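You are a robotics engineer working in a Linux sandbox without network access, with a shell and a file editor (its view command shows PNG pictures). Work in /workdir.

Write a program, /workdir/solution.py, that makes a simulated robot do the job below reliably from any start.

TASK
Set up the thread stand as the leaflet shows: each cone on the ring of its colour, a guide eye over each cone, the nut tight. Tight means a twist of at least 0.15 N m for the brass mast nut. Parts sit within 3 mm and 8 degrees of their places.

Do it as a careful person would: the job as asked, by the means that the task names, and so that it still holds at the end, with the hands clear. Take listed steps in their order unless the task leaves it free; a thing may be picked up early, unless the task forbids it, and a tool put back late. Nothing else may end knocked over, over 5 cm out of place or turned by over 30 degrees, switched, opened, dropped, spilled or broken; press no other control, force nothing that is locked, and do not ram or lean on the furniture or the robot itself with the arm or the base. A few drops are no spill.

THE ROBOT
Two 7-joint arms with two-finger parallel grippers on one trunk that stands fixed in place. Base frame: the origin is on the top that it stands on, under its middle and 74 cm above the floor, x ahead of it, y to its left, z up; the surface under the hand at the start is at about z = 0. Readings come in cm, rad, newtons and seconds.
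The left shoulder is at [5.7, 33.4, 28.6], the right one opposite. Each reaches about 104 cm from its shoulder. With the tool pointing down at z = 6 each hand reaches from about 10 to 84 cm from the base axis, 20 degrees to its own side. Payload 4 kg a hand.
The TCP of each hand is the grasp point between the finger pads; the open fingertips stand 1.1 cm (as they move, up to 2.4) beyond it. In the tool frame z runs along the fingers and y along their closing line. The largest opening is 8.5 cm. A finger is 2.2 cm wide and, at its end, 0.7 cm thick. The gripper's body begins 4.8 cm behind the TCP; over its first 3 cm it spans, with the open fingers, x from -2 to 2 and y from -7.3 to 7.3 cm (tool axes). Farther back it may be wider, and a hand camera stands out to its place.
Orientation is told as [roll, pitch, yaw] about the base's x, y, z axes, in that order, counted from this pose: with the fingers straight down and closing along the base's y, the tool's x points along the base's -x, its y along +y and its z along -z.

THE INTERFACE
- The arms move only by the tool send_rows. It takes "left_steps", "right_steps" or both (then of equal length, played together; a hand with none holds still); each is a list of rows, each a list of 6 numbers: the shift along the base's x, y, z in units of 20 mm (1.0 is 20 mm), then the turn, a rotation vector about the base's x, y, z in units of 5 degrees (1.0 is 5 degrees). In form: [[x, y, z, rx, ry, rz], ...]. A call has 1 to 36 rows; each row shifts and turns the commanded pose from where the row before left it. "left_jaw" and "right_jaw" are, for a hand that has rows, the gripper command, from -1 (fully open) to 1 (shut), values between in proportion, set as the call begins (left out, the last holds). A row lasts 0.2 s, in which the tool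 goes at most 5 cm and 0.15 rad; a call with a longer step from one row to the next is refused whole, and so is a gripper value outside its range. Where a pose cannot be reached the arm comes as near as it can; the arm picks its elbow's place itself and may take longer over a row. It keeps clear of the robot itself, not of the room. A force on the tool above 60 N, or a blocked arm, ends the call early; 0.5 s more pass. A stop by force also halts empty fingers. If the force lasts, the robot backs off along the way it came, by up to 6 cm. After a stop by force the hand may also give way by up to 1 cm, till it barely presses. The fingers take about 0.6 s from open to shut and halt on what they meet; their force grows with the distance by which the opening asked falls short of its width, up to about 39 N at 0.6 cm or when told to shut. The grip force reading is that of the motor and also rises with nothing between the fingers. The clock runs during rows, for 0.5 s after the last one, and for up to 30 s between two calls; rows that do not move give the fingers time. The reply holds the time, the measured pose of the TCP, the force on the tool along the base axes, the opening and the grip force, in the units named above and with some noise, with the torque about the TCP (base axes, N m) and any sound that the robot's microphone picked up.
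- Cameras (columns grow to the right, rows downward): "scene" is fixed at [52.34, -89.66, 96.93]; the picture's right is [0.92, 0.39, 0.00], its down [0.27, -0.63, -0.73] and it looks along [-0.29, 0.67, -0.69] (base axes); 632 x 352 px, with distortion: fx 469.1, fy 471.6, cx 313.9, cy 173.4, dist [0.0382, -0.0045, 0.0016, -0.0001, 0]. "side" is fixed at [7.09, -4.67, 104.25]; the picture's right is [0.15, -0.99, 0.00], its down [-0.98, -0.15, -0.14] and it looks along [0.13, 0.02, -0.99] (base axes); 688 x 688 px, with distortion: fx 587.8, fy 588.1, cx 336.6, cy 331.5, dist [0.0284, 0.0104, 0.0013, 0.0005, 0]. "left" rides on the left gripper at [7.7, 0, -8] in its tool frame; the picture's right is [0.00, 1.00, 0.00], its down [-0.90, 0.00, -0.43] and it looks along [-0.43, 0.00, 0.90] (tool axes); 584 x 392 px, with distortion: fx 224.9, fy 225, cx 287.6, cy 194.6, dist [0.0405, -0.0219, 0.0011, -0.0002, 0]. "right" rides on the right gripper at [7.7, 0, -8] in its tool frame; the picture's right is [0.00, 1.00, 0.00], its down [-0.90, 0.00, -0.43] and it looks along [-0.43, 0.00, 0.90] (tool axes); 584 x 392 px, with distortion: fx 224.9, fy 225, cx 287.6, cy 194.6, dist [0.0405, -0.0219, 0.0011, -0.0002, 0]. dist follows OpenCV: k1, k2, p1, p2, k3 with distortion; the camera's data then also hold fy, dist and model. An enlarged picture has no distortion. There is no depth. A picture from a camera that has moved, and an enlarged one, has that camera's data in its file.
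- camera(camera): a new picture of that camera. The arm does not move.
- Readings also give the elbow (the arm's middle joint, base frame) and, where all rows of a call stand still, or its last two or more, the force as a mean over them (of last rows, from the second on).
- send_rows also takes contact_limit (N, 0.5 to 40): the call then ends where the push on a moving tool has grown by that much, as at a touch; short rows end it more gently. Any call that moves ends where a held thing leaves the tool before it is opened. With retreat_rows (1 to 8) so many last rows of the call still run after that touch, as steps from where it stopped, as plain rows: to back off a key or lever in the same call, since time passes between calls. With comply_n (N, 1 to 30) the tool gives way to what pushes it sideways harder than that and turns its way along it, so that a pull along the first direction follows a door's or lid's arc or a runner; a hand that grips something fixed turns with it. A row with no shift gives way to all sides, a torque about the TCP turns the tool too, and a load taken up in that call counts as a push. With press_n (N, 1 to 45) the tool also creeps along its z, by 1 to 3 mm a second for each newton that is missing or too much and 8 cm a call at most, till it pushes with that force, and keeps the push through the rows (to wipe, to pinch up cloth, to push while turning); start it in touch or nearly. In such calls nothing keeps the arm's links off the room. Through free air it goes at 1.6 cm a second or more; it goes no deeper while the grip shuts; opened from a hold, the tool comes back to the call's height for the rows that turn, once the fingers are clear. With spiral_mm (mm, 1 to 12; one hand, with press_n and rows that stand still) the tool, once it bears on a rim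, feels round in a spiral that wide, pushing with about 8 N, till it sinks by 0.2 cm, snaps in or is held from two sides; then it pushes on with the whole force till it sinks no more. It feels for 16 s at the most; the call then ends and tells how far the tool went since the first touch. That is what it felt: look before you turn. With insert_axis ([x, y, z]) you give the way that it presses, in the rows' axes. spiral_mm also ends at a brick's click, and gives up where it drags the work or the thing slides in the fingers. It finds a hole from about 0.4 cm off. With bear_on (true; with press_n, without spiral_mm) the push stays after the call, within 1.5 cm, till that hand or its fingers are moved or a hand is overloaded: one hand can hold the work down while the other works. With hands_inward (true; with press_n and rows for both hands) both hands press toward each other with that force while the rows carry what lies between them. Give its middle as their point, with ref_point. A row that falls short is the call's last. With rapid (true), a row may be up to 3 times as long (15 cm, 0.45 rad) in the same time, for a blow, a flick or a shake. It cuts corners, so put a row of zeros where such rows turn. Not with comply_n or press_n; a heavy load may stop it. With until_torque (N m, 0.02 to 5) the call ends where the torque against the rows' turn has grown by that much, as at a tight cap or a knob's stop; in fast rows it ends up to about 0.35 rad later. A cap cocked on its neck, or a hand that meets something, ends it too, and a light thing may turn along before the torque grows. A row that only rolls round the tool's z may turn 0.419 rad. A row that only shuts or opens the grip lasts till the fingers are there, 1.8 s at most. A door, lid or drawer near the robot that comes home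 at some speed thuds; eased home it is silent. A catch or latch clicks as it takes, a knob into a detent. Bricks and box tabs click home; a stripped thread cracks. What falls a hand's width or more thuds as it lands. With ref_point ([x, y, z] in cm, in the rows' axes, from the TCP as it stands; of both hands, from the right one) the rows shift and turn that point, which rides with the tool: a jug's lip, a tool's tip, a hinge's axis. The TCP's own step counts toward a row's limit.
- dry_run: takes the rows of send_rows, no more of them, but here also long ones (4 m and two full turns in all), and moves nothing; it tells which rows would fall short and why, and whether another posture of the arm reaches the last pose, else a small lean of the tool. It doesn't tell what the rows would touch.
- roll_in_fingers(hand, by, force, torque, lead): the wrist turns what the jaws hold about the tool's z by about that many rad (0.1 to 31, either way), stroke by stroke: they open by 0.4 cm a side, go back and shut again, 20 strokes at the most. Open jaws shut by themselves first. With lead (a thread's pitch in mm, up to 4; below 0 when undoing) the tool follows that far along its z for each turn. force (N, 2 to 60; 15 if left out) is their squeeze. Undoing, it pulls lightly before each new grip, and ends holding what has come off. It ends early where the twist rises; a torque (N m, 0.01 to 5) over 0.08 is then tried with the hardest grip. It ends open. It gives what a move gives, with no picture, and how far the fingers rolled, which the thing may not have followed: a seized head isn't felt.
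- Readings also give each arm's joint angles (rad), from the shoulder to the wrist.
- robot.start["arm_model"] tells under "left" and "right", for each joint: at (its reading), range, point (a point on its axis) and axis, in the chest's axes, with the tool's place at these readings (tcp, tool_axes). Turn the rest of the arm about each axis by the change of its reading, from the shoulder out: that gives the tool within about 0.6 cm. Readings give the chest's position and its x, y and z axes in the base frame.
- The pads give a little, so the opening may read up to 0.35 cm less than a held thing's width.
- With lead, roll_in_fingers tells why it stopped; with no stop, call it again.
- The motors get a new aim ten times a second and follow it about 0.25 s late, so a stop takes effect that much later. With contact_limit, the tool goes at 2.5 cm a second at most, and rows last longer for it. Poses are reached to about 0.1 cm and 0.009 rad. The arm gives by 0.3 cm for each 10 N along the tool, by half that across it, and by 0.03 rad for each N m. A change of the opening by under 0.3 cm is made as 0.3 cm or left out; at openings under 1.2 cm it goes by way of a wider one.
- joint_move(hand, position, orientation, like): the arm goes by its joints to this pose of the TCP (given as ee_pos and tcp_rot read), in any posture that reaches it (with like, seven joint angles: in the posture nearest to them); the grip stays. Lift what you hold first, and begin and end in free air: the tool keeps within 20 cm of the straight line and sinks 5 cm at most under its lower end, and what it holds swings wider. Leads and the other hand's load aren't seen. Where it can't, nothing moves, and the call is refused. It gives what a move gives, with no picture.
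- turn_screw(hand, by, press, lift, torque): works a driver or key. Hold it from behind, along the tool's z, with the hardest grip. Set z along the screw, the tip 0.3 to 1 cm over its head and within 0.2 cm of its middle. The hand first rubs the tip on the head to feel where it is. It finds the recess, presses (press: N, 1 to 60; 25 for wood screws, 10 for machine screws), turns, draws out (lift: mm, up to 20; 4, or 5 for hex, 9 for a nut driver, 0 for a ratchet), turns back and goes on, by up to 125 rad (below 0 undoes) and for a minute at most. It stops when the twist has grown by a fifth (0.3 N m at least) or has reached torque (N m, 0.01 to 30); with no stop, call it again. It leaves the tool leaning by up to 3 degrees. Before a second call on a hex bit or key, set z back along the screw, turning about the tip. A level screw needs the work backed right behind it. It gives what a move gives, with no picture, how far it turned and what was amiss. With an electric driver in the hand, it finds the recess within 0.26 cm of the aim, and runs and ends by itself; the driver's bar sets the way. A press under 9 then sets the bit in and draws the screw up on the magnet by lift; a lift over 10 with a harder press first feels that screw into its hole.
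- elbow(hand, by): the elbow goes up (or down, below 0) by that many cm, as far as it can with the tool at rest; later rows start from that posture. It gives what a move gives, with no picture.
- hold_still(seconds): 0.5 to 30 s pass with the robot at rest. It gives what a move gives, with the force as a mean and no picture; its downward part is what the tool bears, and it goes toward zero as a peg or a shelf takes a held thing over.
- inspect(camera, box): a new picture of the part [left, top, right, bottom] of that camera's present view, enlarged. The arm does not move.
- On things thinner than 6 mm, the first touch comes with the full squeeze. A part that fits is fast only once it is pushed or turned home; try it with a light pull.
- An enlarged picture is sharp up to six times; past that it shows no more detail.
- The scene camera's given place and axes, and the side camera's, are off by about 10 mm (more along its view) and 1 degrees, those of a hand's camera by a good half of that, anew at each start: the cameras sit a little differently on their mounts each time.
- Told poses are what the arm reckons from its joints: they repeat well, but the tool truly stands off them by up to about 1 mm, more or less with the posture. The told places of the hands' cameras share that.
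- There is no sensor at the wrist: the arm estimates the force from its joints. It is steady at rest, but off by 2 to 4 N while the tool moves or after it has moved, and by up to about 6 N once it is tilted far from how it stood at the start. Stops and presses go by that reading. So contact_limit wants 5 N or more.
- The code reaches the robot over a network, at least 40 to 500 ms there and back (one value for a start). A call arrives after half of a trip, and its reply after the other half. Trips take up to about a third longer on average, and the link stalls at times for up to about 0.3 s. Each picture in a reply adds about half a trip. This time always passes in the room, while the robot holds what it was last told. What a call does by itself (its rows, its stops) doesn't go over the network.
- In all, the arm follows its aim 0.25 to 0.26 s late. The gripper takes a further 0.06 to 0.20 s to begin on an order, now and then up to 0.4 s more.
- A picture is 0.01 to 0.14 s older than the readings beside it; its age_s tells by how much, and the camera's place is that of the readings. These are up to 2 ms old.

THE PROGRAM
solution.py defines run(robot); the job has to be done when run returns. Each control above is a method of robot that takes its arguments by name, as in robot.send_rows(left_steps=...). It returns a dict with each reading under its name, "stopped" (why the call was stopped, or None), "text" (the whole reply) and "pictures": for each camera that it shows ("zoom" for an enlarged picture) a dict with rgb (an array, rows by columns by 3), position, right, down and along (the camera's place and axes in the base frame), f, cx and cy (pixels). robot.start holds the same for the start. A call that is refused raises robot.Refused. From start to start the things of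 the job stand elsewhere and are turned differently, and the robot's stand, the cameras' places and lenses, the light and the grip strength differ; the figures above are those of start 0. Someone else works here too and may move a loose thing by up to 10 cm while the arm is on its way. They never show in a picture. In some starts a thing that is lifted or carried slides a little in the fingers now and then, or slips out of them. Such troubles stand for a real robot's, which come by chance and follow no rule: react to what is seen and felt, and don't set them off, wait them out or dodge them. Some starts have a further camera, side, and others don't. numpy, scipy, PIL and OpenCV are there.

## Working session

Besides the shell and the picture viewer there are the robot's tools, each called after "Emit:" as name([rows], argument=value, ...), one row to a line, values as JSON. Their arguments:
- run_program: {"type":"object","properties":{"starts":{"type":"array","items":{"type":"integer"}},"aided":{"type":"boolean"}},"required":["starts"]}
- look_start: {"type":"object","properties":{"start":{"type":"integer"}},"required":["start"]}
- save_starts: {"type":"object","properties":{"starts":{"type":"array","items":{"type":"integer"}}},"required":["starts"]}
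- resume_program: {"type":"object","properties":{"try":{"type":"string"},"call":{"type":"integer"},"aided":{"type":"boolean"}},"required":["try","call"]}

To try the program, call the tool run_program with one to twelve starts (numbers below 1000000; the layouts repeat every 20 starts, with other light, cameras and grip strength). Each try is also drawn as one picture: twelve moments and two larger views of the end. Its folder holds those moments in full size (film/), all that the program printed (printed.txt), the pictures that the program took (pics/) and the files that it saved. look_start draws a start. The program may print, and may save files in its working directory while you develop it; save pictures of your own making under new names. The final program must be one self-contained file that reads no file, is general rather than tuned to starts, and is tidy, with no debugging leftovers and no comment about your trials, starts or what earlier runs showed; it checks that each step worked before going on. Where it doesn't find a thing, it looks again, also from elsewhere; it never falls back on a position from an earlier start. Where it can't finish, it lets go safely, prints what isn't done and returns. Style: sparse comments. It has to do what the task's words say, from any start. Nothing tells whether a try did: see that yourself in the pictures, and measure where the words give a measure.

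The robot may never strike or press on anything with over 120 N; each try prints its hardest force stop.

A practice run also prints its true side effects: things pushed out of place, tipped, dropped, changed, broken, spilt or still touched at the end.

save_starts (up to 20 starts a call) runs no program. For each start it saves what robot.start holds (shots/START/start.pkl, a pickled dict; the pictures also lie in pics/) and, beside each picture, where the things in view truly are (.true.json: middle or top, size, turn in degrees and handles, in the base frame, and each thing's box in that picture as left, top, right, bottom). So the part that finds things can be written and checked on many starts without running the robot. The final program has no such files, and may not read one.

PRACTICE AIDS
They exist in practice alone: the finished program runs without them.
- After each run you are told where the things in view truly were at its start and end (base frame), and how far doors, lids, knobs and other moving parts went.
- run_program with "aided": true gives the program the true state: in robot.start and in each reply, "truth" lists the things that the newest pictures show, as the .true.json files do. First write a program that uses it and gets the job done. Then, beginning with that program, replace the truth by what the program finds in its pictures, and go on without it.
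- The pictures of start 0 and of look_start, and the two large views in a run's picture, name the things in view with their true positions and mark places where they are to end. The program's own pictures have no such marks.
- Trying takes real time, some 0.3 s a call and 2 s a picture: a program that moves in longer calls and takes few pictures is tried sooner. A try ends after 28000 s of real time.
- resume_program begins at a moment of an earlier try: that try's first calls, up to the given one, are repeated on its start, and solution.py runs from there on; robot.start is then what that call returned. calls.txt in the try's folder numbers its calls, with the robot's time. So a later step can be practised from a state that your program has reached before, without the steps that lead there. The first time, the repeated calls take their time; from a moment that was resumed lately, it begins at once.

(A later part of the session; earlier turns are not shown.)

Emit:
run_program(starts=[438,439,440,441,442,443,444,445,446,447,448,449])

```text
start 438: the program ran to its end; ended at 697 s after 382 calls; force stops 0; side effects: none; picture: runs/039_start438/film.png
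truly, at the start (base frame, cm): thread stand base middle [30.5, 5.0, 2.7], turned -90.0 degrees; felt washer middle [28.5, 40.1, 0.4], turned 163.0 degrees; cone holder middle [16.8, -4.1, 1.7], turned 13.0 degrees; felt washer middle [25.1, 20.3, 0.4], turned 160.0 degrees; cone holder middle [11.4, -19.8, 1.7], turned 164.0 degrees; felt washer middle [36.2, 24.1, 0.4], turned 33.0 degrees; cone holder middle [29.9, -27.2, 1.7], turned 67.0 degrees; blue thread cone middle [47.3, 32.3, 5.0], turned 50.0 degrees; red thread cone middle [46.6, -7.4, 5.0], turned 64.0 degrees; yellow thread cone middle [45.3, 17.4, 5.0], turned -17.0 degrees; stand mast middle [46.8, 8.9, 10.1], turned -88.0 degrees; thread guide middle [31.3, -13.2, 0.8], turned -59.0 degrees; brass mast nut middle [10.2, -5.4, 0.7], turned -76.0 degrees; green thread cone middle [48.0, -17.0, 5.0], turned 90.0 degrees; leaflet middle [63.5, 4.3, 13.3], turned -91.0 degrees; mast block middle [46.8, 8.9, 1.8], turned -88.0 degrees
truly, at the end (base frame, cm): thread stand base middle [30.5, 5.0, 2.7], turned -90.0 degrees; felt washer middle [27.8, 0.4, 1.8], turned 150.0 degrees; cone holder middle [35.9, 5.0, 3.9], turned -24.0 degrees; felt washer middle [27.8, 9.7, 1.8], turned 153.0 degrees; cone holder middle [27.8, 0.4, 3.9], turned -165.0 degrees; felt washer middle [35.9, 5.1, 1.8], turned 42.0 degrees; cone holder middle [27.9, 9.7, 3.9], turned 89.0 degrees; blue thread cone middle [35.9, 5.0, 7.2], turned 7.0 degrees; red thread cone middle [27.8, 9.7, 7.2], turned 64.0 degrees; yellow thread cone middle [27.8, 0.3, 7.2], turned -100.0 degrees; stand mast middle [30.5, 5.0, 10.7], turned -89.0 degrees; thread guide middle [31.8, 5.0, 18.2], turned -91.0 degrees; brass mast nut middle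 [30.5, 5.0, 19.7], turned -51.0 degrees; form plate middle [26.5, -62.5, 1.3], turned -84.0 degrees; chest section middle [27.8, -49.5, 1.2], turned -79.0 degrees; belly section middle [36.1, -62.0, 1.2], turned -95.0 degrees
The thread stand is set up.

start 439: the program ran to its end; ended at 982 s after 520 calls; force stops 0; side effects: none; picture: runs/039_start439/film.png
truly, at the start (base frame, cm): thread stand base middle [33.3, -17.6, 2.7], turned -46.0 degrees; felt washer middle [18.8, -8.0, 0.4], turned 43.0 degrees; cone holder middle [41.5, -48.8, 1.7], turned -55.0 degrees; felt washer middle [1.3, -16.4, 0.4], turned -115.0 degrees; cone holder middle [48.6, -31.8, 1.7], turned 99.0 degrees; felt washer middle [14.9, 2.5, 0.4], turned 64.0 degrees; cone holder middle [53.0, -24.6, 1.7], turned -88.0 degrees; blue thread cone middle [30.7, 7.3, 5.0], turned -31.0 degrees; red thread cone middle [36.4, 1.2, 5.0], turned 44.0 degrees; yellow thread cone middle [20.5, 19.7, 5.0], turned 21.0 degrees; stand mast middle [45.1, -6.8, 10.1], turned -30.0 degrees; thread guide middle [27.3, -42.9, 0.8], turned -56.0 degrees; brass mast nut middle [13.6, -24.6, 0.7], turned -134.0 degrees; leaflet middle [56.9, 3.9, 13.3], turned -44.0 degrees; mast block middle [45.1, -6.8, 1.8], turned -30.0 degrees; green thread cone middle [60.1, -20.5, 5.0], turned 135.0 degrees
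truly, at the end (base frame, cm): thread stand base middle [33.3, -17.6, 2.7], turned -46.0 degrees; felt washer middle [37.3, -13.8, 1.8], turned 10.0 degrees; cone holder middle [37.3, -13.9, 3.9], turned 4.0 degrees; felt washer middle [34.5, -22.8, 1.8], turned 169.0 degrees; cone holder middle [34.5, -22.8, 3.9], turned 120.0 degrees; felt washer middle [28.1, -16.0, 1.8], turned 20.0 degrees; cone holder middle [28.2, -16.0, 3.9], turned -90.0 degrees; blue thread cone middle [37.2, -13.8, 7.2], turned -55.0 degrees; red thread cone middle [28.2, -16.0, 7.2], turned 5.0 degrees; yellow thread cone middle [34.6, -22.8, 7.2], turned 125.0 degrees; stand mast middle [33.3, -17.6, 10.7], turned -46.0 degrees; thread guide middle [32.0, -17.2, 18.2], turned 74.0 degrees; brass mast nut middle [33.3, -17.6, 19.7], turned 174.0 degrees
The thread stand is set up.

start 440: the program ran to its end; ended at 867 s after 436 calls; force stops 0; side effects: none; picture: runs/039_start440/film.png
truly, at the start (base frame, cm): thread stand base middle [26.5, 0.2, 2.7], turned -90.0 degrees; felt washer middle [10.2, 9.8, 0.4], turned 77.0 degrees; cone holder middle [23.0, -13.9, 1.7], turned 24.0 degrees; felt washer middle [24.8, 34.6, 0.4], turned 28.0 degrees; cone holder middle [11.6, -7.1, 1.7], turned -178.0 degrees; felt washer middle [0.6, 21.9, 0.4], turned 103.0 degrees; cone holder middle [22.3, -36.5, 1.7], turned 140.0 degrees; blue thread cone middle [38.4, 25.8, 5.0], turned -104.0 degrees; red thread cone middle [41.5, -12.5, 5.0], turned 90.0 degrees; yellow thread cone middle [38.8, 17.2, 5.0], turned 83.0 degrees; stand mast middle [41.3, -3.5, 10.1], turned -91.0 degrees; thread guide middle [33.5, -22.5, 0.8], turned -91.0 degrees; brass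 mast nut middle [26.9, 15.7, 0.7], turned 12.0 degrees; leaflet middle [58.3, -11.4, 13.3], turned -91.0 degrees; green thread cone middle [43.0, -22.0, 5.0], turned 90.0 degrees; mast block middle [41.3, -3.5, 1.8], turned -91.0 degrees
truly, at the end (base frame, cm): thread stand base middle [26.5, 0.2, 2.7], turned -90.0 degrees; felt washer middle [31.9, 0.3, 1.8], turned 46.0 degrees; cone holder middle [23.8, 4.9, 3.9], turned 39.0 degrees; felt washer middle [23.8, 4.8, 1.8], turned -44.0 degrees; cone holder middle [31.9, 0.3, 3.9], turned -155.0 degrees; felt washer middle [23.8, -4.4, 1.8], turned -18.0 degrees; cone holder middle [23.8, -4.5, 3.9], turned 155.0 degrees; blue thread cone middle [31.9, 0.2, 7.2], turned -127.0 degrees; red thread cone middle [23.7, 4.9, 7.2], turned 83.0 degrees; yellow thread cone middle [23.8, -4.5, 7.2], turned 39.0 degrees; stand mast middle [26.5, 0.2, 10.7], turned -89.0 degrees; thread guide middle [27.8, 0.2, 18.2], turned -90.0 degrees; brass mast nut middle [26.5, 0.2, 19.7], turned -22.0 degrees; chest section middle [22.8, -54.5, 1.2], turned -79.0 degrees; form plate middle [21.5, -67.5, 1.3], turned -84.0 degrees; hip section middle [32.7, -54.6, 1.2], turned -102.0 degrees
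Trying again: the washer is not where it was.
Trying again: the left arm does not get the washer to its seat.
The thread stand is set up.

start 441: the program ran to its end; ended at 811 s after 484 calls; force stops 0; side effects: none; picture: runs/039_start441/film.png
truly, at the start (base frame, cm): thread stand base middle [24.6, -7.2, 2.7], turned 178.0 degrees; felt washer middle [30.4, 33.2, 0.4], turned 25.0 degrees; cone holder middle [29.8, 9.7, 1.7], turned 60.0 degrees; felt washer middle [20.8, 14.0, 0.4], turned 162.0 degrees; cone holder middle [18.9, -33.7, 1.7], turned -75.0 degrees; felt washer middle [50.8, 23.0, 0.4], turned -42.0 degrees; cone holder middle [26.9, -28.7, 1.7], turned -154.0 degrees; blue thread cone middle [39.8, 20.4, 5.0], turned -73.0 degrees; red thread cone middle [47.2, -16.1, 5.0], turned -124.0 degrees; yellow thread cone middle [46.2, 4.3, 5.0], turned 50.0 degrees; stand mast middle [39.3, -5.4, 10.1], turned -93.0 degrees; thread guide middle [38.2, -29.9, 0.8], turned -65.0 degrees; brass mast nut middle [15.2, 6.5, 0.7], turned 64.0 degrees; green thread cone middle [48.0, -27.0, 5.0], turned 90.0 degrees; leaflet middle [63.8, -7.1, 13.3], turned -91.0 degrees; mast block middle [39.3, -5.4, 1.8], turned -93.0 degrees
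truly, at the end (base frame, cm): thread stand base middle [24.6, -7.2, 2.7], turned 178.0 degrees; felt washer middle [20.0, -4.4, 1.8], turned 76.0 degrees; cone holder middle [29.4, -4.8, 3.9], turned 43.0 degrees; felt washer middle [29.4, -4.7, 1.8], turned 115.0 degrees; cone holder middle [24.4, -12.7, 3.9], turned 170.0 degrees; felt washer middle [24.4, -12.6, 1.8], turned -43.0 degrees; cone holder middle [20.1, -4.4, 3.9], turned -157.0 degrees; blue thread cone middle [24.4, -12.7, 7.2], turned -119.0 degrees; red thread cone middle [29.4, -4.8, 7.2], turned -140.0 degrees; yellow thread cone middle [20.1, -4.4, 7.2], turned 55.0 degrees; stand mast middle [24.6, -7.2, 10.7], turned -122.0 degrees; thread guide middle [25.8, -6.6, 18.2], turned -62.0 degrees; brass mast nut middle [24.6, -7.2, 19.7], turned 25.0 degrees; chest section middle [27.8, -59.5, 1.2], turned -79.0 degrees; form plate middle [26.5, -72.5, 1.3], turned -84.0 degrees; hip section middle [37.8, -59.5, 1.2], turned -102.0 degrees
Trying again: the holder slipped out of the fingers.
Trying again: the holder had fallen.
Trying again: the cone does not sit right in the fingers.
The thread stand is set up.

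start 442: the program ran to its end; ended at 654 s after 369 calls; force stops 0; side effects: none; picture: runs/039_start442/film.png
truly, at the start (base frame, cm): thread stand base middle [30.1, 5.0, 2.7], turned -88.0 degrees; felt washer middle [45.7, 35.7, 0.4], turned 74.0 degrees; cone holder middle [13.7, -15.2, 1.7], turned 23.0 degrees; felt washer middle [29.2, 38.3, 0.4], turned -8.0 degrees; cone holder middle [35.1, -9.8, 1.7], turned -175.0 degrees; felt washer middle [21.3, 23.5, 0.4], turned 7.0 degrees; cone holder middle [24.6, -11.9, 1.7], turned -143.0 degrees; blue thread cone middle [42.4, 24.8, 5.0], turned 100.0 degrees; red thread cone middle [46.8, -3.8, 5.0], turned -113.0 degrees; yellow thread cone middle [46.8, 16.0, 5.0], turned 92.0 degrees; stand mast middle [46.8, 6.9, 10.1], turned -67.0 degrees; thread guide middle [34.1, -23.2, 0.8], turned 146.0 degrees; brass mast nut middle [13.9, 14.7, 0.7], turned 135.0 degrees; mast block middle [46.8, 6.9, 1.8], turned -67.0 degrees; green thread cone middle [48.0, -17.0, 5.0], turned 90.0 degrees; leaflet middle [63.9, 18.3, 13.3], turned -89.0 degrees
truly, at the end (base frame, cm): thread stand base middle [30.1, 5.0, 2.7], turned -88.0 degrees; felt washer middle [35.5, 5.2, 1.8], turned 94.0 degrees; cone holder middle [27.5, 0.3, 3.9], turned 8.0 degrees; felt washer middle [27.6, 0.3, 1.8], turned -23.0 degrees; cone holder middle [27.3, 9.7, 3.9], turned -150.0 degrees; felt washer middle [27.3, 9.6, 1.8], turned 18.0 degrees; cone holder middle [35.5, 5.2, 3.9], turned -140.0 degrees; blue thread cone middle [35.6, 5.2, 7.2], turned 72.0 degrees; red thread cone middle [27.2, 9.6, 7.2], turned -119.0 degrees; yellow thread cone middle [27.6, 0.3, 7.2], turned 18.0 degrees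; stand mast middle [30.1, 5.0, 10.7], turned -87.0 degrees; thread guide middle [29.4, 3.8, 18.2], turned 150.0 degrees; brass mast nut middle [30.1, 5.0, 19.7], turned 105.0 degrees; form plate middle [26.5, -62.5, 1.3], turned -84.0 degrees; chest section middle [27.8, -49.5, 1.2], turned -79.0 degrees; belly section middle [36.1, -62.0, 1.2], turned -95.0 degrees
The thread stand is set up.

start 443: the program ran to its end; ended at 759 s after 409 calls; force stops 0; side effects: none; picture: runs/039_start443/film.png
truly, at the start (base frame, cm): thread stand base middle [24.2, 6.2, 2.7], turned -89.0 degrees; felt washer middle [17.5, 28.3, 0.4], turned 29.0 degrees; cone holder middle [13.4, -17.7, 1.7], turned -90.0 degrees; felt washer middle [28.1, 25.5, 0.4], turned -20.0 degrees; cone holder middle [33.7, -8.4, 1.7], turned 156.0 degrees; felt washer middle [28.9, 39.4, 0.4], turned 19.0 degrees; cone holder middle [13.4, -10.1, 1.7], turned -97.0 degrees; blue thread cone middle [40.4, 30.2, 5.0], turned -41.0 degrees; red thread cone middle [25.0, -10.4, 5.0], turned -82.0 degrees; yellow thread cone middle [40.0, 17.7, 5.0], turned 13.0 degrees; stand mast middle [42.2, 5.6, 10.1], turned -87.0 degrees; thread guide middle [31.5, -22.7, 0.8], turned -55.0 degrees; brass mast nut middle [5.8, 12.8, 0.7], turned -68.0 degrees; leaflet middle [58.2, 6.8, 13.3], turned -91.0 degrees; mast block middle [42.2, 5.6, 1.8], turned -87.0 degrees; green thread cone middle [43.0, -17.0, 5.0], turned 90.0 degrees
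truly, at the end (base frame, cm): thread stand base middle [24.2, 6.3, 2.7], turned -89.0 degrees; felt washer middle [21.6, 1.6, 1.8], turned 54.0 degrees; cone holder middle [21.5, 1.5, 3.9], turned -126.0 degrees; felt washer middle [29.6, 6.4, 1.8], turned -19.0 degrees; cone holder middle [29.6, 6.3, 3.9], turned 172.0 degrees; felt washer middle [21.5, 10.9, 1.8], turned 18.0 degrees; cone holder middle [21.4, 10.9, 3.9], turned -73.0 degrees; blue thread cone middle [29.6, 6.3, 7.2], turned -86.0 degrees; red thread cone middle [21.4, 10.9, 7.2], turned -65.0 degrees; yellow thread cone middle [21.6, 1.5, 7.2], turned -60.0 degrees; stand mast middle [24.2, 6.2, 10.7], turned -87.0 degrees; thread guide middle [25.5, 6.3, 18.2], turned -86.0 degrees; brass mast nut middle [24.2, 6.2, 19.7], turned -98.0 degrees; form plate middle [21.5, -62.5, 1.3], turned -84.0 degrees; chest section middle [22.8, -49.5, 1.2], turned -79.0 degrees; belly section middle [31.1, -62.0, 1.2], turned -95.0 degrees
Trying again: the washer slipped out of the fingers.
The thread stand is set up.

start 444: the program ran to its end; ended at 806 s after 380 calls; force stops 0; side effects: none; picture: runs/039_start444/film.png
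truly, at the start (base frame, cm): thread stand base middle [25.6, -9.2, 2.7], turned -94.0 degrees; felt washer middle [36.4, 8.5, 0.4], turned 49.0 degrees; cone holder middle [25.9, -30.6, 1.7], turned -75.0 degrees; felt washer middle [27.8, 21.3, 0.4], turned 136.0 degrees; cone holder middle [30.1, -39.6, 1.7], turned -9.0 degrees; felt washer middle [13.4, 11.5, 0.4], turned -92.0 degrees; cone holder middle [19.5, -32.4, 1.7], turned -106.0 degrees; blue thread cone middle [48.6, 16.2, 5.0], turned -61.0 degrees; red thread cone middle [46.0, -22.9, 5.0], turned 124.0 degrees; yellow thread cone middle [36.9, 20.7, 5.0], turned -3.0 degrees; stand mast middle [47.2, -9.1, 10.1], turned -106.0 degrees; thread guide middle [18.4, -47.9, 0.8], turned -87.0 degrees; brass mast nut middle [44.9, -1.7, 0.7], turned 104.0 degrees; green thread cone middle [48.0, -32.0, 5.0], turned 90.0 degrees; leaflet middle [63.6, -11.0, 13.3], turned -90.0 degrees; mast block middle [47.2, -9.1, 1.8], turned -106.0 degrees
truly, at the end (base frame, cm): thread stand base middle [25.6, -9.2, 2.7], turned -94.0 degrees; felt washer middle [23.3, -4.3, 1.8], turned 53.0 degrees; cone holder middle [23.3, -4.4, 3.9], turned -26.0 degrees; felt washer middle [22.6, -13.7, 1.8], turned 71.0 degrees; cone holder middle [31.0, -9.6, 3.9], turned 46.0 degrees; felt washer middle [31.0, -9.6, 1.8], turned -134.0 degrees; cone holder middle [22.6, -13.7, 3.9], turned -95.0 degrees; blue thread cone middle [31.0, -9.7, 7.2], turned -95.0 degrees; red thread cone middle [23.3, -4.4, 7.2], turned 112.0 degrees; yellow thread cone middle [22.6, -13.7, 7.2], turned -52.0 degrees; stand mast middle [25.6, -9.2, 10.7], turned -153.0 degrees; thread guide middle [27.0, -9.3, 18.2], turned -95.0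 degrees; brass mast nut middle [25.6, -9.2, 19.7], turned 72.0 degrees; chest section middle [27.8, -64.5, 1.2], turned -79.0 degrees; hip section middle [37.8, -64.5, 1.2], turned -102.0 degrees
truly, parts that move: light switch rocker turns from -7 (shut) to 7 (open) degrees: 7 at the start, 7 to 7 on the way, 7 at the end
The thread stand is set up.

start 445: the program ran to its end; ended at 796 s after 589 calls; force stops 0; side effects: none; picture: runs/039_start445/film.png
truly, at the start (base frame, cm): thread stand base middle [27.8, 10.2, 2.7], turned -134.0 degrees; felt washer middle [12.9, 20.5, 0.4], turned -39.0 degrees; cone holder middle [11.0, 3.4, 1.7], turned 134.0 degrees; felt washer middle [36.0, 29.1, 0.4], turned -107.0 degrees; cone holder middle [-8.0, 10.5, 1.7], turned -168.0 degrees; felt washer middle [29.5, 42.3, 0.4], turned 52.0 degrees; cone holder middle [8.6, -3.7, 1.7], turned -92.0 degrees; blue thread cone middle [49.5, 16.4, 5.0], turned -15.0 degrees; red thread cone middle [45.4, 6.4, 5.0], turned 121.0 degrees; yellow thread cone middle [51.6, 27.9, 5.0], turned 118.0 degrees; stand mast middle [35.7, -3.2, 10.1], turned -145.0 degrees; thread guide middle [2.1, -16.2, 0.8], turned -110.0 degrees; brass mast nut middle [2.0, 12.1, 0.7], turned 46.0 degrees; leaflet middle [48.3, -13.0, 13.3], turned -135.0 degrees; mast block middle [35.7, -3.2, 1.8], turned -145.0 degrees; green thread cone middle [21.9, -17.7, 5.0], turned 45.0 degrees
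truly, at the end (base frame, cm): thread stand base middle [27.8, 10.2, 2.7], turned -134.0 degrees; felt washer middle [22.6, 8.7, 1.8], turned -6.0 degrees; cone holder middle [29.1, 15.5, 3.9], turned 121.0 degrees; felt washer middle [31.6, 6.5, 1.8], turned -155.0 degrees; cone holder middle [31.7, 6.5, 3.9], turned 147.0 degrees; felt washer middle [29.1, 15.4, 1.8], turned -7.0 degrees; cone holder middle [22.6, 8.7, 3.9], turned -76.0 degrees; blue thread cone middle [31.7, 6.5, 7.2], turned -6.0 degrees; red thread cone middle [29.1, 15.5, 7.2], turned 138.0 degrees; yellow thread cone middle [22.6, 8.7, 7.2], turned 74.0 degrees; stand mast middle [27.8, 10.2, 10.7], turned -133.0 degrees; thread guide middle [28.1, 11.5, 18.2], turned -15.0 degrees; brass mast nut middle [27.8, 10.2, 19.7], turned 4.0 degrees; green thread cone middle [21.9, -17.7, 5.0], turned 45.0 degrees; leaflet middle [48.3, -13.0, 13.3], turned -135.0 degrees
The thread stand is set up.

start 446: the program ran to its end; ended at 772 s after 419 calls; force stops 0; side effects: none; picture: runs/039_start446/film.png
truly, at the start (base frame, cm): thread stand base middle [26.3, 42.7, 2.7], turned -97.0 degrees; felt washer middle [17.9, 82.1, 0.4], turned -71.0 degrees; cone holder middle [46.2, 30.9, 1.7], turned 2.0 degrees; felt washer middle [10.0, 64.8, 0.4], turned 177.0 degrees; cone holder middle [17.4, 28.6, 1.7], turned -97.0 degrees; felt washer middle [50.4, 70.9, 0.4], turned -100.0 degrees; cone holder middle [18.7, 20.7, 1.7], turned 65.0 degrees; blue thread cone middle [33.6, 64.5, 5.0], turned 139.0 degrees; red thread cone middle [38.1, 8.2, 5.0], turned 179.0 degrees; yellow thread cone middle [32.5, 78.5, 5.0], turned -25.0 degrees; stand mast middle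 [43.8, 39.0, 10.1], turned -79.0 degrees; thread guide middle [30.4, 21.9, 0.8], turned -54.0 degrees; brass mast nut middle [10.9, 10.2, 0.7], turned -73.0 degrees; hip section middle [37.7, -9.5, 1.2], turned -102.0 degrees; rib section middle [46.5, -9.5, 1.2], turned -86.0 degrees; chest section middle [27.8, -9.5, 1.2], turned -79.0 degrees
truly, at the end (base frame, cm): thread stand base middle [26.3, 42.7, 2.7], turned -97.0 degrees; felt washer middle [24.3, 47.7, 1.8], turned -161.0 degrees; cone holder middle [31.7, 42.1, 3.9], turned 9.0 degrees; felt washer middle [31.7, 42.1, 1.8], turned 117.0 degrees; cone holder middle [23.0, 38.5, 3.9], turned -52.0 degrees; felt washer middle [23.0, 38.4, 1.8], turned -137.0 degrees; cone holder middle [24.3, 47.7, 3.9], turned -174.0 degrees; blue thread cone middle [31.7, 42.0, 7.2], turned 105.0 degrees; red thread cone middle [24.3, 47.8, 7.2], turned -106.0 degrees; yellow thread cone middle [22.9, 38.5, 7.2], turned -64.0 degrees; stand mast middle [26.3, 42.7, 10.7], turned -38.0 degrees; thread guide middle [25.8, 44.0, 18.2], turned 22.0 degrees; brass mast nut middle [26.3, 42.7, 19.7], turned -52.0 degrees; midriff section middle [26.3, -51.9, 1.2], turned -108.0 degrees
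The thread stand is set up.

start 447: the program ran to its end; ended at 665 s after 389 calls; force stops 0; side effects: none; picture: runs/039_start447/film.png
truly, at the start (base frame, cm): thread stand base middle [27.4, -10.3, 2.7], turned -89.0 degrees; felt washer middle [45.2, 11.7, 0.4], turned 10.0 degrees; cone holder middle [8.9, -42.8, 1.7], turned 31.0 degrees; felt washer middle [25.8, 13.7, 0.4], turned -11.0 degrees; cone holder middle [7.8, -17.7, 1.7], turned -112.0 degrees; felt washer middle [37.0, 10.6, 0.4], turned -106.0 degrees; cone holder middle [20.3, -35.4, 1.7], turned 133.0 degrees; blue thread cone middle [36.7, 18.8, 5.0], turned 101.0 degrees; red thread cone middle [45.7, -45.5, 5.0], turned 154.0 degrees; yellow thread cone middle [47.6, -1.3, 5.0], turned -45.0 degrees; stand mast middle [45.9, -12.2, 10.1], turned -65.0 degrees; thread guide middle [33.6, -35.4, 0.8], turned -22.0 degrees; brass mast nut middle [32.4, 3.3, 0.7], turned 36.0 degrees; green thread cone middle [48.0, -32.0, 5.0], turned 90.0 degrees; leaflet middle [63.3, -11.0, 13.3], turned -91.0 degrees; mast block middle [45.9, -12.2, 1.8], turned -65.0 degrees
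truly, at the end (base frame, cm): thread stand base middle [27.4, -10.3, 2.7], turned -89.0 degrees; felt washer middle [32.8, -10.2, 1.8], turned 27.0 degrees; cone holder middle [24.8, -15.0, 3.9], turned 145.0 degrees; felt washer middle [24.5, -5.7, 1.8], turned -26.0 degrees; cone holder middle [32.7, -10.2, 3.9], turned -88.0 degrees; felt washer middle [24.7, -15.1, 1.8], turned -134.0 degrees; cone holder middle [24.5, -5.7, 3.9], turned 179.0 degrees; blue thread cone middle [32.7, -10.2, 7.2], turned 79.0 degrees; red thread cone middle [24.6, -5.7, 7.2], turned -130.0 degrees; yellow thread cone middle [24.8, -15.0, 7.2], turned -43.0 degrees; stand mast middle [27.3, -10.3, 10.7], turned -29.0 degrees; thread guide middle [26.7, -9.2, 18.2], turned 31.0 degrees; brass mast nut middle [27.3, -10.3, 19.7], turned 18.0 degrees; chest section middle [27.8, -64.5, 1.2], turned -79.0 degrees; hip section middle [37.8, -64.5, 1.2], turned -102.0 degrees
Trying again: the washer is not where it was.
The thread stand is set up.

start 448: the program ran to its end; ended at 826 s after 453 calls; force stops 0; side effects: none; picture: runs/039_start448/film.png
truly, at the start (base frame, cm): thread stand base middle [31.2, -7.1, 2.7], turned -88.0 degrees; felt washer middle [15.3, 26.4, 0.4], turned 14.0 degrees; cone holder middle [24.0, -23.2, 1.7], turned 74.0 degrees; felt washer middle [10.0, 7.6, 0.4], turned -100.0 degrees; cone holder middle [24.5, -32.8, 1.7], turned 94.0 degrees; felt washer middle [28.9, 20.0, 0.4], turned -147.0 degrees; cone holder middle [16.5, -9.7, 1.7], turned 24.0 degrees; blue thread cone middle [47.0, 8.1, 5.0], turned 125.0 degrees; red thread cone middle [14.3, -21.9, 5.0], turned -7.0 degrees; yellow thread cone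 middle [50.1, 21.7, 5.0], turned -79.0 degrees; stand mast middle [46.7, -10.2, 10.1], turned -88.0 degrees; thread guide middle [34.9, -28.3, 0.8], turned 27.0 degrees; brass mast nut middle [25.6, 9.1, 0.7], turned -44.0 degrees; leaflet middle [63.1, -8.9, 13.3], turned -92.0 degrees; green thread cone middle [48.0, -27.0, 5.0], turned 90.0 degrees; mast block middle [46.7, -10.1, 1.8], turned -88.0 degrees
truly, at the end (base frame, cm): thread stand base middle [31.1, -7.2, 2.7], turned -87.0 degrees; felt washer middle [28.7, -12.0, 1.8], turned 51.0 degrees; cone holder middle [28.2, -2.7, 3.9], turned 75.0 degrees; felt washer middle [28.1, -2.7, 1.8], turned -84.0 degrees; cone holder middle [28.6, -12.0, 3.9], turned 103.0 degrees; felt washer middle [36.5, -6.9, 1.8], turned -50.0 degrees; cone holder middle [36.4, -7.0, 3.9], turned 27.0 degrees; blue thread cone middle [36.5, -6.9, 7.2], turned 106.0 degrees; red thread cone middle [28.2, -2.7, 7.2], turned -27.0 degrees; yellow thread cone middle [28.6, -12.0, 7.2], turned -129.0 degrees; stand mast middle [31.1, -7.2, 10.7], turned -86.0 degrees; thread guide middle [30.3, -6.1, 18.2], turned 34.0 degrees; brass mast nut middle [31.1, -7.2, 19.7], turned -72.0 degrees; chest section middle [27.8, -59.5, 1.2], turned -79.0 degrees; form plate middle [26.5, -72.5, 1.3], turned -84.0 degrees; hip section middle [37.8, -59.5, 1.2], turned -102.0 degrees
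truly, parts that move: light switch rocker turns from -7 (shut) to 7 (open) degrees: 7 at the start, 7 to 7 on the way, 7 at the end
Trying again: the washer slipped out of the fingers.
Trying again: the washer slipped out of the fingers.
Trying again: the washer slipped out of the fingers.
The thread stand is set up.

start 449: the program ran to its end; ended at 803 s after 492 calls; force stops 0; side effects: none; picture: runs/039_start449/film.png
truly, at the start (base frame, cm): thread stand base middle [31.6, -5.9, 2.7], turned -94.0 degrees; felt washer middle [46.0, 13.8, 0.4], turned 62.0 degrees; cone holder middle [26.8, -22.5, 1.7], turned -58.0 degrees; felt washer middle [54.3, 25.6, 0.4], turned 5.0 degrees; cone holder middle [25.3, -33.5, 1.7], turned 71.0 degrees; felt washer middle [34.1, 13.1, 0.4], turned 57.0 degrees; cone holder middle [14.9, -17.0, 1.7], turned -131.0 degrees; blue thread cone middle [33.3, 22.9, 5.0], turned 25.0 degrees; red thread cone middle [47.1, -15.2, 5.0], turned 100.0 degrees; yellow thread cone middle [35.8, -23.9, 5.0], turned 71.0 degrees; stand mast middle [47.7, -5.1, 10.1], turned -95.0 degrees; thread guide middle [36.7, -40.9, 0.8], turned -95.0 degrees; brass mast nut middle [31.2, -30.8, 0.7], turned 91.0 degrees; leaflet middle [63.1, -4.1, 13.3], turned -90.0 degrees; mast block middle [47.7, -5.1, 1.8], turned -95.0 degrees; green thread cone middle [48.0, -27.0, 5.0], turned 90.0 degrees
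truly, at the end (base frame, cm): thread stand base middle [31.2, -6.1, 2.7], turned -94.0 degrees; felt washer middle [36.5, -6.4, 1.8], turned 76.0 degrees; cone holder middle [28.8, -1.3, 3.9], turned -60.0 degrees; felt washer middle [28.1, -10.6, 1.8], turned -17.0 degrees; cone holder middle [28.2, -10.6, 3.9], turned 86.0 degrees; felt washer middle [28.8, -1.3, 1.8], turned 21.0 degrees; cone holder middle [36.6, -6.4, 3.9], turned -77.0 degrees; blue thread cone middle [36.7, -6.3, 7.2], turned 13.0 degrees; red thread cone middle [28.9, -1.2, 7.2], turned -5.0 degrees; yellow thread cone middle [28.2, -10.6, 7.2], turned 67.0 degrees; stand mast middle [31.2, -6.1, 10.7], turned -94.0 degrees; thread guide middle [30.6, -4.8, 18.2], turned 26.0 degrees; brass mast nut middle [31.2, -6.1, 19.7], turned 120.0 degrees; chest section middle [27.8, -59.5, 1.2], turned -79.0 degrees; hip section middle [37.7, -59.6, 1.2], turned -102.0 degrees; form plate middle [26.5, -72.5, 1.3], turned -84.0 degrees
truly, parts that move: light switch rocker turns from -7 (shut) to 7 (open) degrees: 7 at the start, 7 to 7 on the way, 7 at the end
Trying again: the holder is not where it was.
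Trying again: the cone does not sit in its place.
Trying again: the red cone had fallen.
The thread stand is set up.
```

```bash
cd /workdir; md5sum solution.py; diff -rq dev/src dev/src_v10; for s in 440 441 443 448 449; do echo == $s; grep -E "DROP|TROUBLE|inserted: short [0-9]\.[3-9]|inserted: short [1-9]|guide is off" runs/039_start$s/dbg.txt | cut -c1-70; done; echo; grep -B32 "cone does not sit in its" runs/039_start449/dbg.txt | grep -v dry | sed 's/miss \S* \S* F/F/; s/sag.* o / o /' | cut -c1-170
```

```text
50ac2be6f326a9827ce2f85ccd037dab  solution.py
== 440
TROUBLE the washer is not where it was
  inserted: short 3.09 F [1.3,-0.5,1.7]
TROUBLE the left arm does not get the washer to its seat
  guide is off by -6.3 deg
  guide is off by -0.7 deg
== 441
DROP holder [19.04,-33.35,8.28] ]
TROUBLE the holder slipped out of the fingers
TROUBLE the holder had fallen
TROUBLE the cone does not sit right in the fingers
  guide is off by -5.0 deg
  guide is off by 0.4 deg
== 443
DROP washer [17.4,28.34,5.78] 3.60 times; it has an f, cx and cy of it
TROUBLE the washer slipped out of the fingers
  guide is off by -4.3 deg
  guide is off by 2.9 deg
== 448
DROP washer [28.97,20.,6.64] 3.19 times; it has an f, cx and cy of its
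TROUBLE the washer slipped out of the fingers
DROP washer [29.09,20.03,6.71] 3.32 times; it has an f, cx and cy of i
TROUBLE the washer slipped out of the fingers
DROP washer [29.09,19.97,6.76] 3.30 times; it has an f, cx and cy of i
TROUBLE the washer slipped out of the fingers
  guide is off by -5.3 deg
  guide is off by 1.2 deg
== 449
TROUBLE the holder is not where it was
TROUBLE the cone does not sit in its place
TROUBLE the red cone had fallen
  guide is off by -6.0 deg
  guide is off by -0.8 deg

  fit cone red [47.15,-15.2,-0.03] yaw 0.000 match 1.00 #84 c243
    move left [47.15,-15.2,21.65,2.23,0.] F [1.1,-0.5,0.]  o 6.4  
    move left [47.15,-15.2,13.65,2.23,0.] F [1.2,0.2,0.4]  o 6.4  
  fit cone red [47.13,-15.21,-0.] yaw 0.000 match 0.99 #85 c246
    move left [47.13,-15.21,8.15,2.23,0.] F [1.8,0.2,1.1]  o 6.4  
    move left [47.13,-15.21,8.14,2.22,-0.] F [0.9,0.1,0.6]  o 4.61  
  gripped 4.61 29.
    move left [47.12,-15.21,12.65,2.22,-0.] F [1.1,0.1,-2.9]  o 4.61  
  hold cone [-0.02,-0.,-0.02] [-3.26,-0.2,0.] sq 4.80 match 0.84 #86 c250
  hold cone [-0.02,-0.,-0.02] [-3.26,-0.2,-0.02] sq 4.80 match 0.84 #87 c250
    let down [4.5,7.5,10.5,13.5,15.5,15.5,15.5,15.5,15.5,14.5,11.5,8.5,7.1]
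    move left [29.11,-1.05,15.26,2.16,-0.] F [1.1,-1.3,0.5]  o 4.61  
  fit base  [31.6,-5.91,-0.03] yaw -0.063 match 0.99 #88 c253
  hold cone [0.04,0.03,0.06] [0.67,-0.14,-0.] sq 4.80 match 0.72 #89 c254
  hold cone [-0.02,0.04,0.37] [1.83,-23.19,0.03] sq 4.80 match 0.47 #90 c254
    move left [29.15,-1.07,15.24,2.16,-0.] F [0.4,-1.2,-0.1]  o 4.61  
    move left [29.15,-1.07,14.66,2.16,-0.] F [0.2,-0.4,-0.3]  o 4.61  
  fit base  [31.64,-5.94,-0.02] yaw -0.063 match 1.00 #91 c257
  hold cone [-0.03,0.,-0.06] [0.72,0.18,0.] sq 4.80 match 0.72 #92 c258
  hold cone [-0.09,0.01,0.25] [1.43,-22.22,0.02] sq 4.80 match 0.45 #93 c258
    move left [29.18,-1.07,14.13,2.16,-0.] F [0.4,-0.7,-0.3]  o 4.61  
    move left [29.18,-1.07,10.03,2.16,-0.] F [-0.3,-0.1,5.2]  o 4.61  
  inserted: short 0.02 F [-0.3,-0.1,5.2]
    move left [29.18,-1.07,10.09,2.16,-0.] F [0.9,-0.8,0.2]  o 6.0  
    move left [29.19,-1.06,21.66,2.16,0.] F [1.4,0.,-2.]  o 6.0  
  fit cone red [28.82,-1.37,2.2] yaw -0.063 match 0.94 #94 c263
    move left [24.55,5.01,20.68,2.23,0.] F [0.4,0.7,0.4]  o 6.0  
  fit cone red [28.85,-1.39,2.19] yaw -0.063 match 1.00 #95 c266
    move left [22.12,-4.05,20.69,3.53,0.] F [1.5,0.7,-0.3]  o 6.0  
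  fit cone red [28.91,-1.42,2.17] yaw -0.063 match 1.00 #96 c269
    move left [33.92,5.01,20.68,0.92,0.] F [-0.8,-1.7,-1.1]  o 6.0  
  fit cone red [28.85,-1.31,2.19] yaw -0.063 match 1.00 #97 c272
TROUBLE the cone does not sit in its place
```

```bash
cd /workdir; grep -B14 "does not get the washer" runs/039_start440/dbg.txt | sed 's/miss \S* \S* F/F/; s/sag.* o / o /' | cut -c1-170; echo; grep -B9 "^DROP" runs/039_start448/dbg.txt | grep -v dry | sed 's/miss \S* \S* F/F/; s/sag.* o / o /; s/; the commanded.*//' | cut -c1-150
```

```text
pick washer [0.55,21.99,0.] left [-30.,52.5]
    move left [0.35,21.73,19.24,0.92,-0.52] F [-0.5,0.8,2.]  o 6.98  
    move left [0.35,21.73,15.99,0.92,-0.52] F [0.4,1.,1.9]  o 6.98  
  fit washer  [0.64,22.12,-0.03] yaw 0.000 match 1.00 #47 c154
    move left [0.44,21.86,15.99,0.92,-0.52] F [0.,0.4,1.6]  o 6.98  
    move left [0.44,21.86,4.61,0.92,-0.52] F [-0.2,0.4,2.]  o 6.98  
  fit washer  [0.64,22.13,0.] yaw 0.000 match 0.81 #48 c157
    move left [0.44,21.87,2.49,0.92,-0.52] F [0.2,0.2,1.9]  o 6.98  
    move left [0.44,21.88,2.49,0.92,-0.52] F [-0.3,0.4,3.2]  o 4.91  
  gripped 4.91 4.1
    move left [0.44,21.88,6.99,0.92,-0.52] F [-0.1,0.2,0.6]  o 4.91  
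  hold washer [0.04,0.08,0.01] [1.15,-17.46,-0.] sq 4.99 match 0.96 #49 c161
    ELBOW wall gap 91.8 sag 8.5
    ELBOW raised, wall gap 74.6 sag now 0.1 [0.,0.02,-0.]
TROUBLE the left arm does not get the washer to its seat

    move right [29.05,20.04,4.34,-2.09,0.] F [1.,0.8,1.3]  o 7.01  
  fit washer  [29.03,20.02,0.04] yaw 0.000 match 1.00 #19 c58
    move right [29.03,20.02,2.22,-2.09,0.] F [-1.,1.7,1.]  o 7.01  
    move right [29.03,20.01,2.22,-2.09,-0.] F [-0.1,1.1,-0.1]  o 5.16  
  gripped 5.16 7.8
    move right [29.03,20.,6.72,-2.09,-0.] F [-0.7,-0.3,0.5]  o 5.04 stopped in row 5 (right hand): the held thing left the tool
    move right [29.04,20.04,6.72,-2.09,0.] F [-1.,-0.1,0.9]  o 5.04  
  hold washer [0.32,0.12,0.] [0.04,0.05,-0.] sq 4.84 match 0.04 #20 c63
  hold washer [-1.31,0.12,-0.12] [0.02,264.41,-0.] sq 4.41 match 0.08 #21 c63
DROP washer [28.97,20.,6.64] 3.19 times; it has an f, cx and cy of its own
--
    move left [29.09,20.01,15.72,-2.62,0.] F [-0.4,-0.8,-1.7]  o 7.03  
    move left [29.09,20.01,4.34,-2.62,0.] F [-0.8,0.,1.4]  o 7.03  
  fit washer  [29.1,19.99,0.01] yaw 0.000 match 1.00 #30 c97
    move left [29.1,19.99,2.22,-2.62,0.] F [0.9,-0.6,-1.]  o 7.03  
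    move left [29.1,19.99,2.22,-2.62,-0.] F [0.4,-0.5,0.3]  o 4.99  
  gripped 4.99 2.6
    move left [29.1,20.,6.72,-2.62,-0.] F [-0.6,0.1,-0.2]  o 4.61  
  hold washer [0.2,0.02,-0.] [-0.01,0.02,0.] sq 4.52 match 0.06 #31 c101
  hold washer [-0.84,0.03,-0.83] [6.7,190.72,-0.75] sq 4.21 match 0.75 #32 c101
DROP washer [29.09,20.03,6.71] 3.32 times; it has an f, cx and cy of its own
--
  fit washer  [29.13,19.93,0.01] yaw 0.000 match 1.00 #37 c120
    move left [29.13,19.93,2.22,-2.62,0.] F [-0.1,1.6,0.7]  o 7.01  
    move left [29.13,19.93,2.23,-2.62,0.] F [0.1,2.4,0.3]  o 5.11 stopped in row 3 (left hand): the held thing left the tool
    move left [29.1,19.94,2.27,-2.62,0.] F [0.1,2.1,0.8]  o 5.09 stopped in row 3 (left hand): the held thing left the tool
  gripped 5.09 3.
    move left [29.11,19.92,6.72,-2.62,0.] F [0.6,0.5,0.4]  o 4.85 stopped in row 4 (left hand): the held thing left the tool
    move left [29.12,19.96,6.72,-2.62,0.] F [0.2,-1.,-1.6]  o 4.85  
  hold washer [-0.18,-0.17,-0.] [0.08,-0.,0.] sq 4.51 match 0.05 #38 c126
  hold washer [-0.55,0.09,-0.8] [0.01,81.99,-0.] sq 4.57 match 0.06 #39 c126
DROP washer [29.09,19.97,6.76] 3.30 times; it has an f, cx and cy of its own
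```

```bash
cd /workdir; ls dev/src; wc -l dev/src/*.py; cat dev/build.py; md5sum solution.py
```

```text
a_head.py
b_view.py
c_parts.py
d_find.py
d_fit.py
d_tumbled.py
e_room.py
f_arm.py
g_scene.py
h_job.py
h_rescue.py
i_job.py
y_dbg.py
    63 dev/src/a_head.py
    54 dev/src/b_view.py
   104 dev/src/c_parts.py
   233 dev/src/d_find.py
   135 dev/src/d_fit.py
   108 dev/src/d_tumbled.py
    60 dev/src/e_room.py
   267 dev/src/f_arm.py
   201 dev/src/g_scene.py
   334 dev/src/h_job.py
   165 dev/src/h_rescue.py
   318 dev/src/i_job.py
   102 dev/src/y_dbg.py
  2144 total
import glob,os,re,sys
final='final' in sys.argv
fs=sorted(glob.glob('/workdir/dev/src/*.py'))
code=''.join(open(f).read() for f in fs if not (final and os.path.basename(f).startswith(('y_','z_'))))
if final:
    code=''.join(l for l in code.splitlines(True) if not re.match(r'\s*(dbg|FEAT|SHOW|PEEK|DROP|STATE|DRY|LIE)\(',l)).replace('SPY(robot)','robot').replace('RESTORE(job) or ','').replace('RESTORED() or ','')
if 'resume' in sys.argv:
    import base64
    f=glob.glob('/workdir/runs/%s/state%s.pkl'%tuple(sys.argv[2:4]))[0]
    code=code.replace('_SAVED = None','_SAVED = %r'%base64.b64encode(open(f,'rb').read())).replace('start["pictures"][name]\n        self.mount','start["pictures"].get(name)\n        self.mount')
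compile(code,'solution.py','exec')
open('/workdir/solution.py','w').write(code); print(len(code.splitlines()),'lines')
50ac2be6f326a9827ce2f85ccd037dab  solution.py
```

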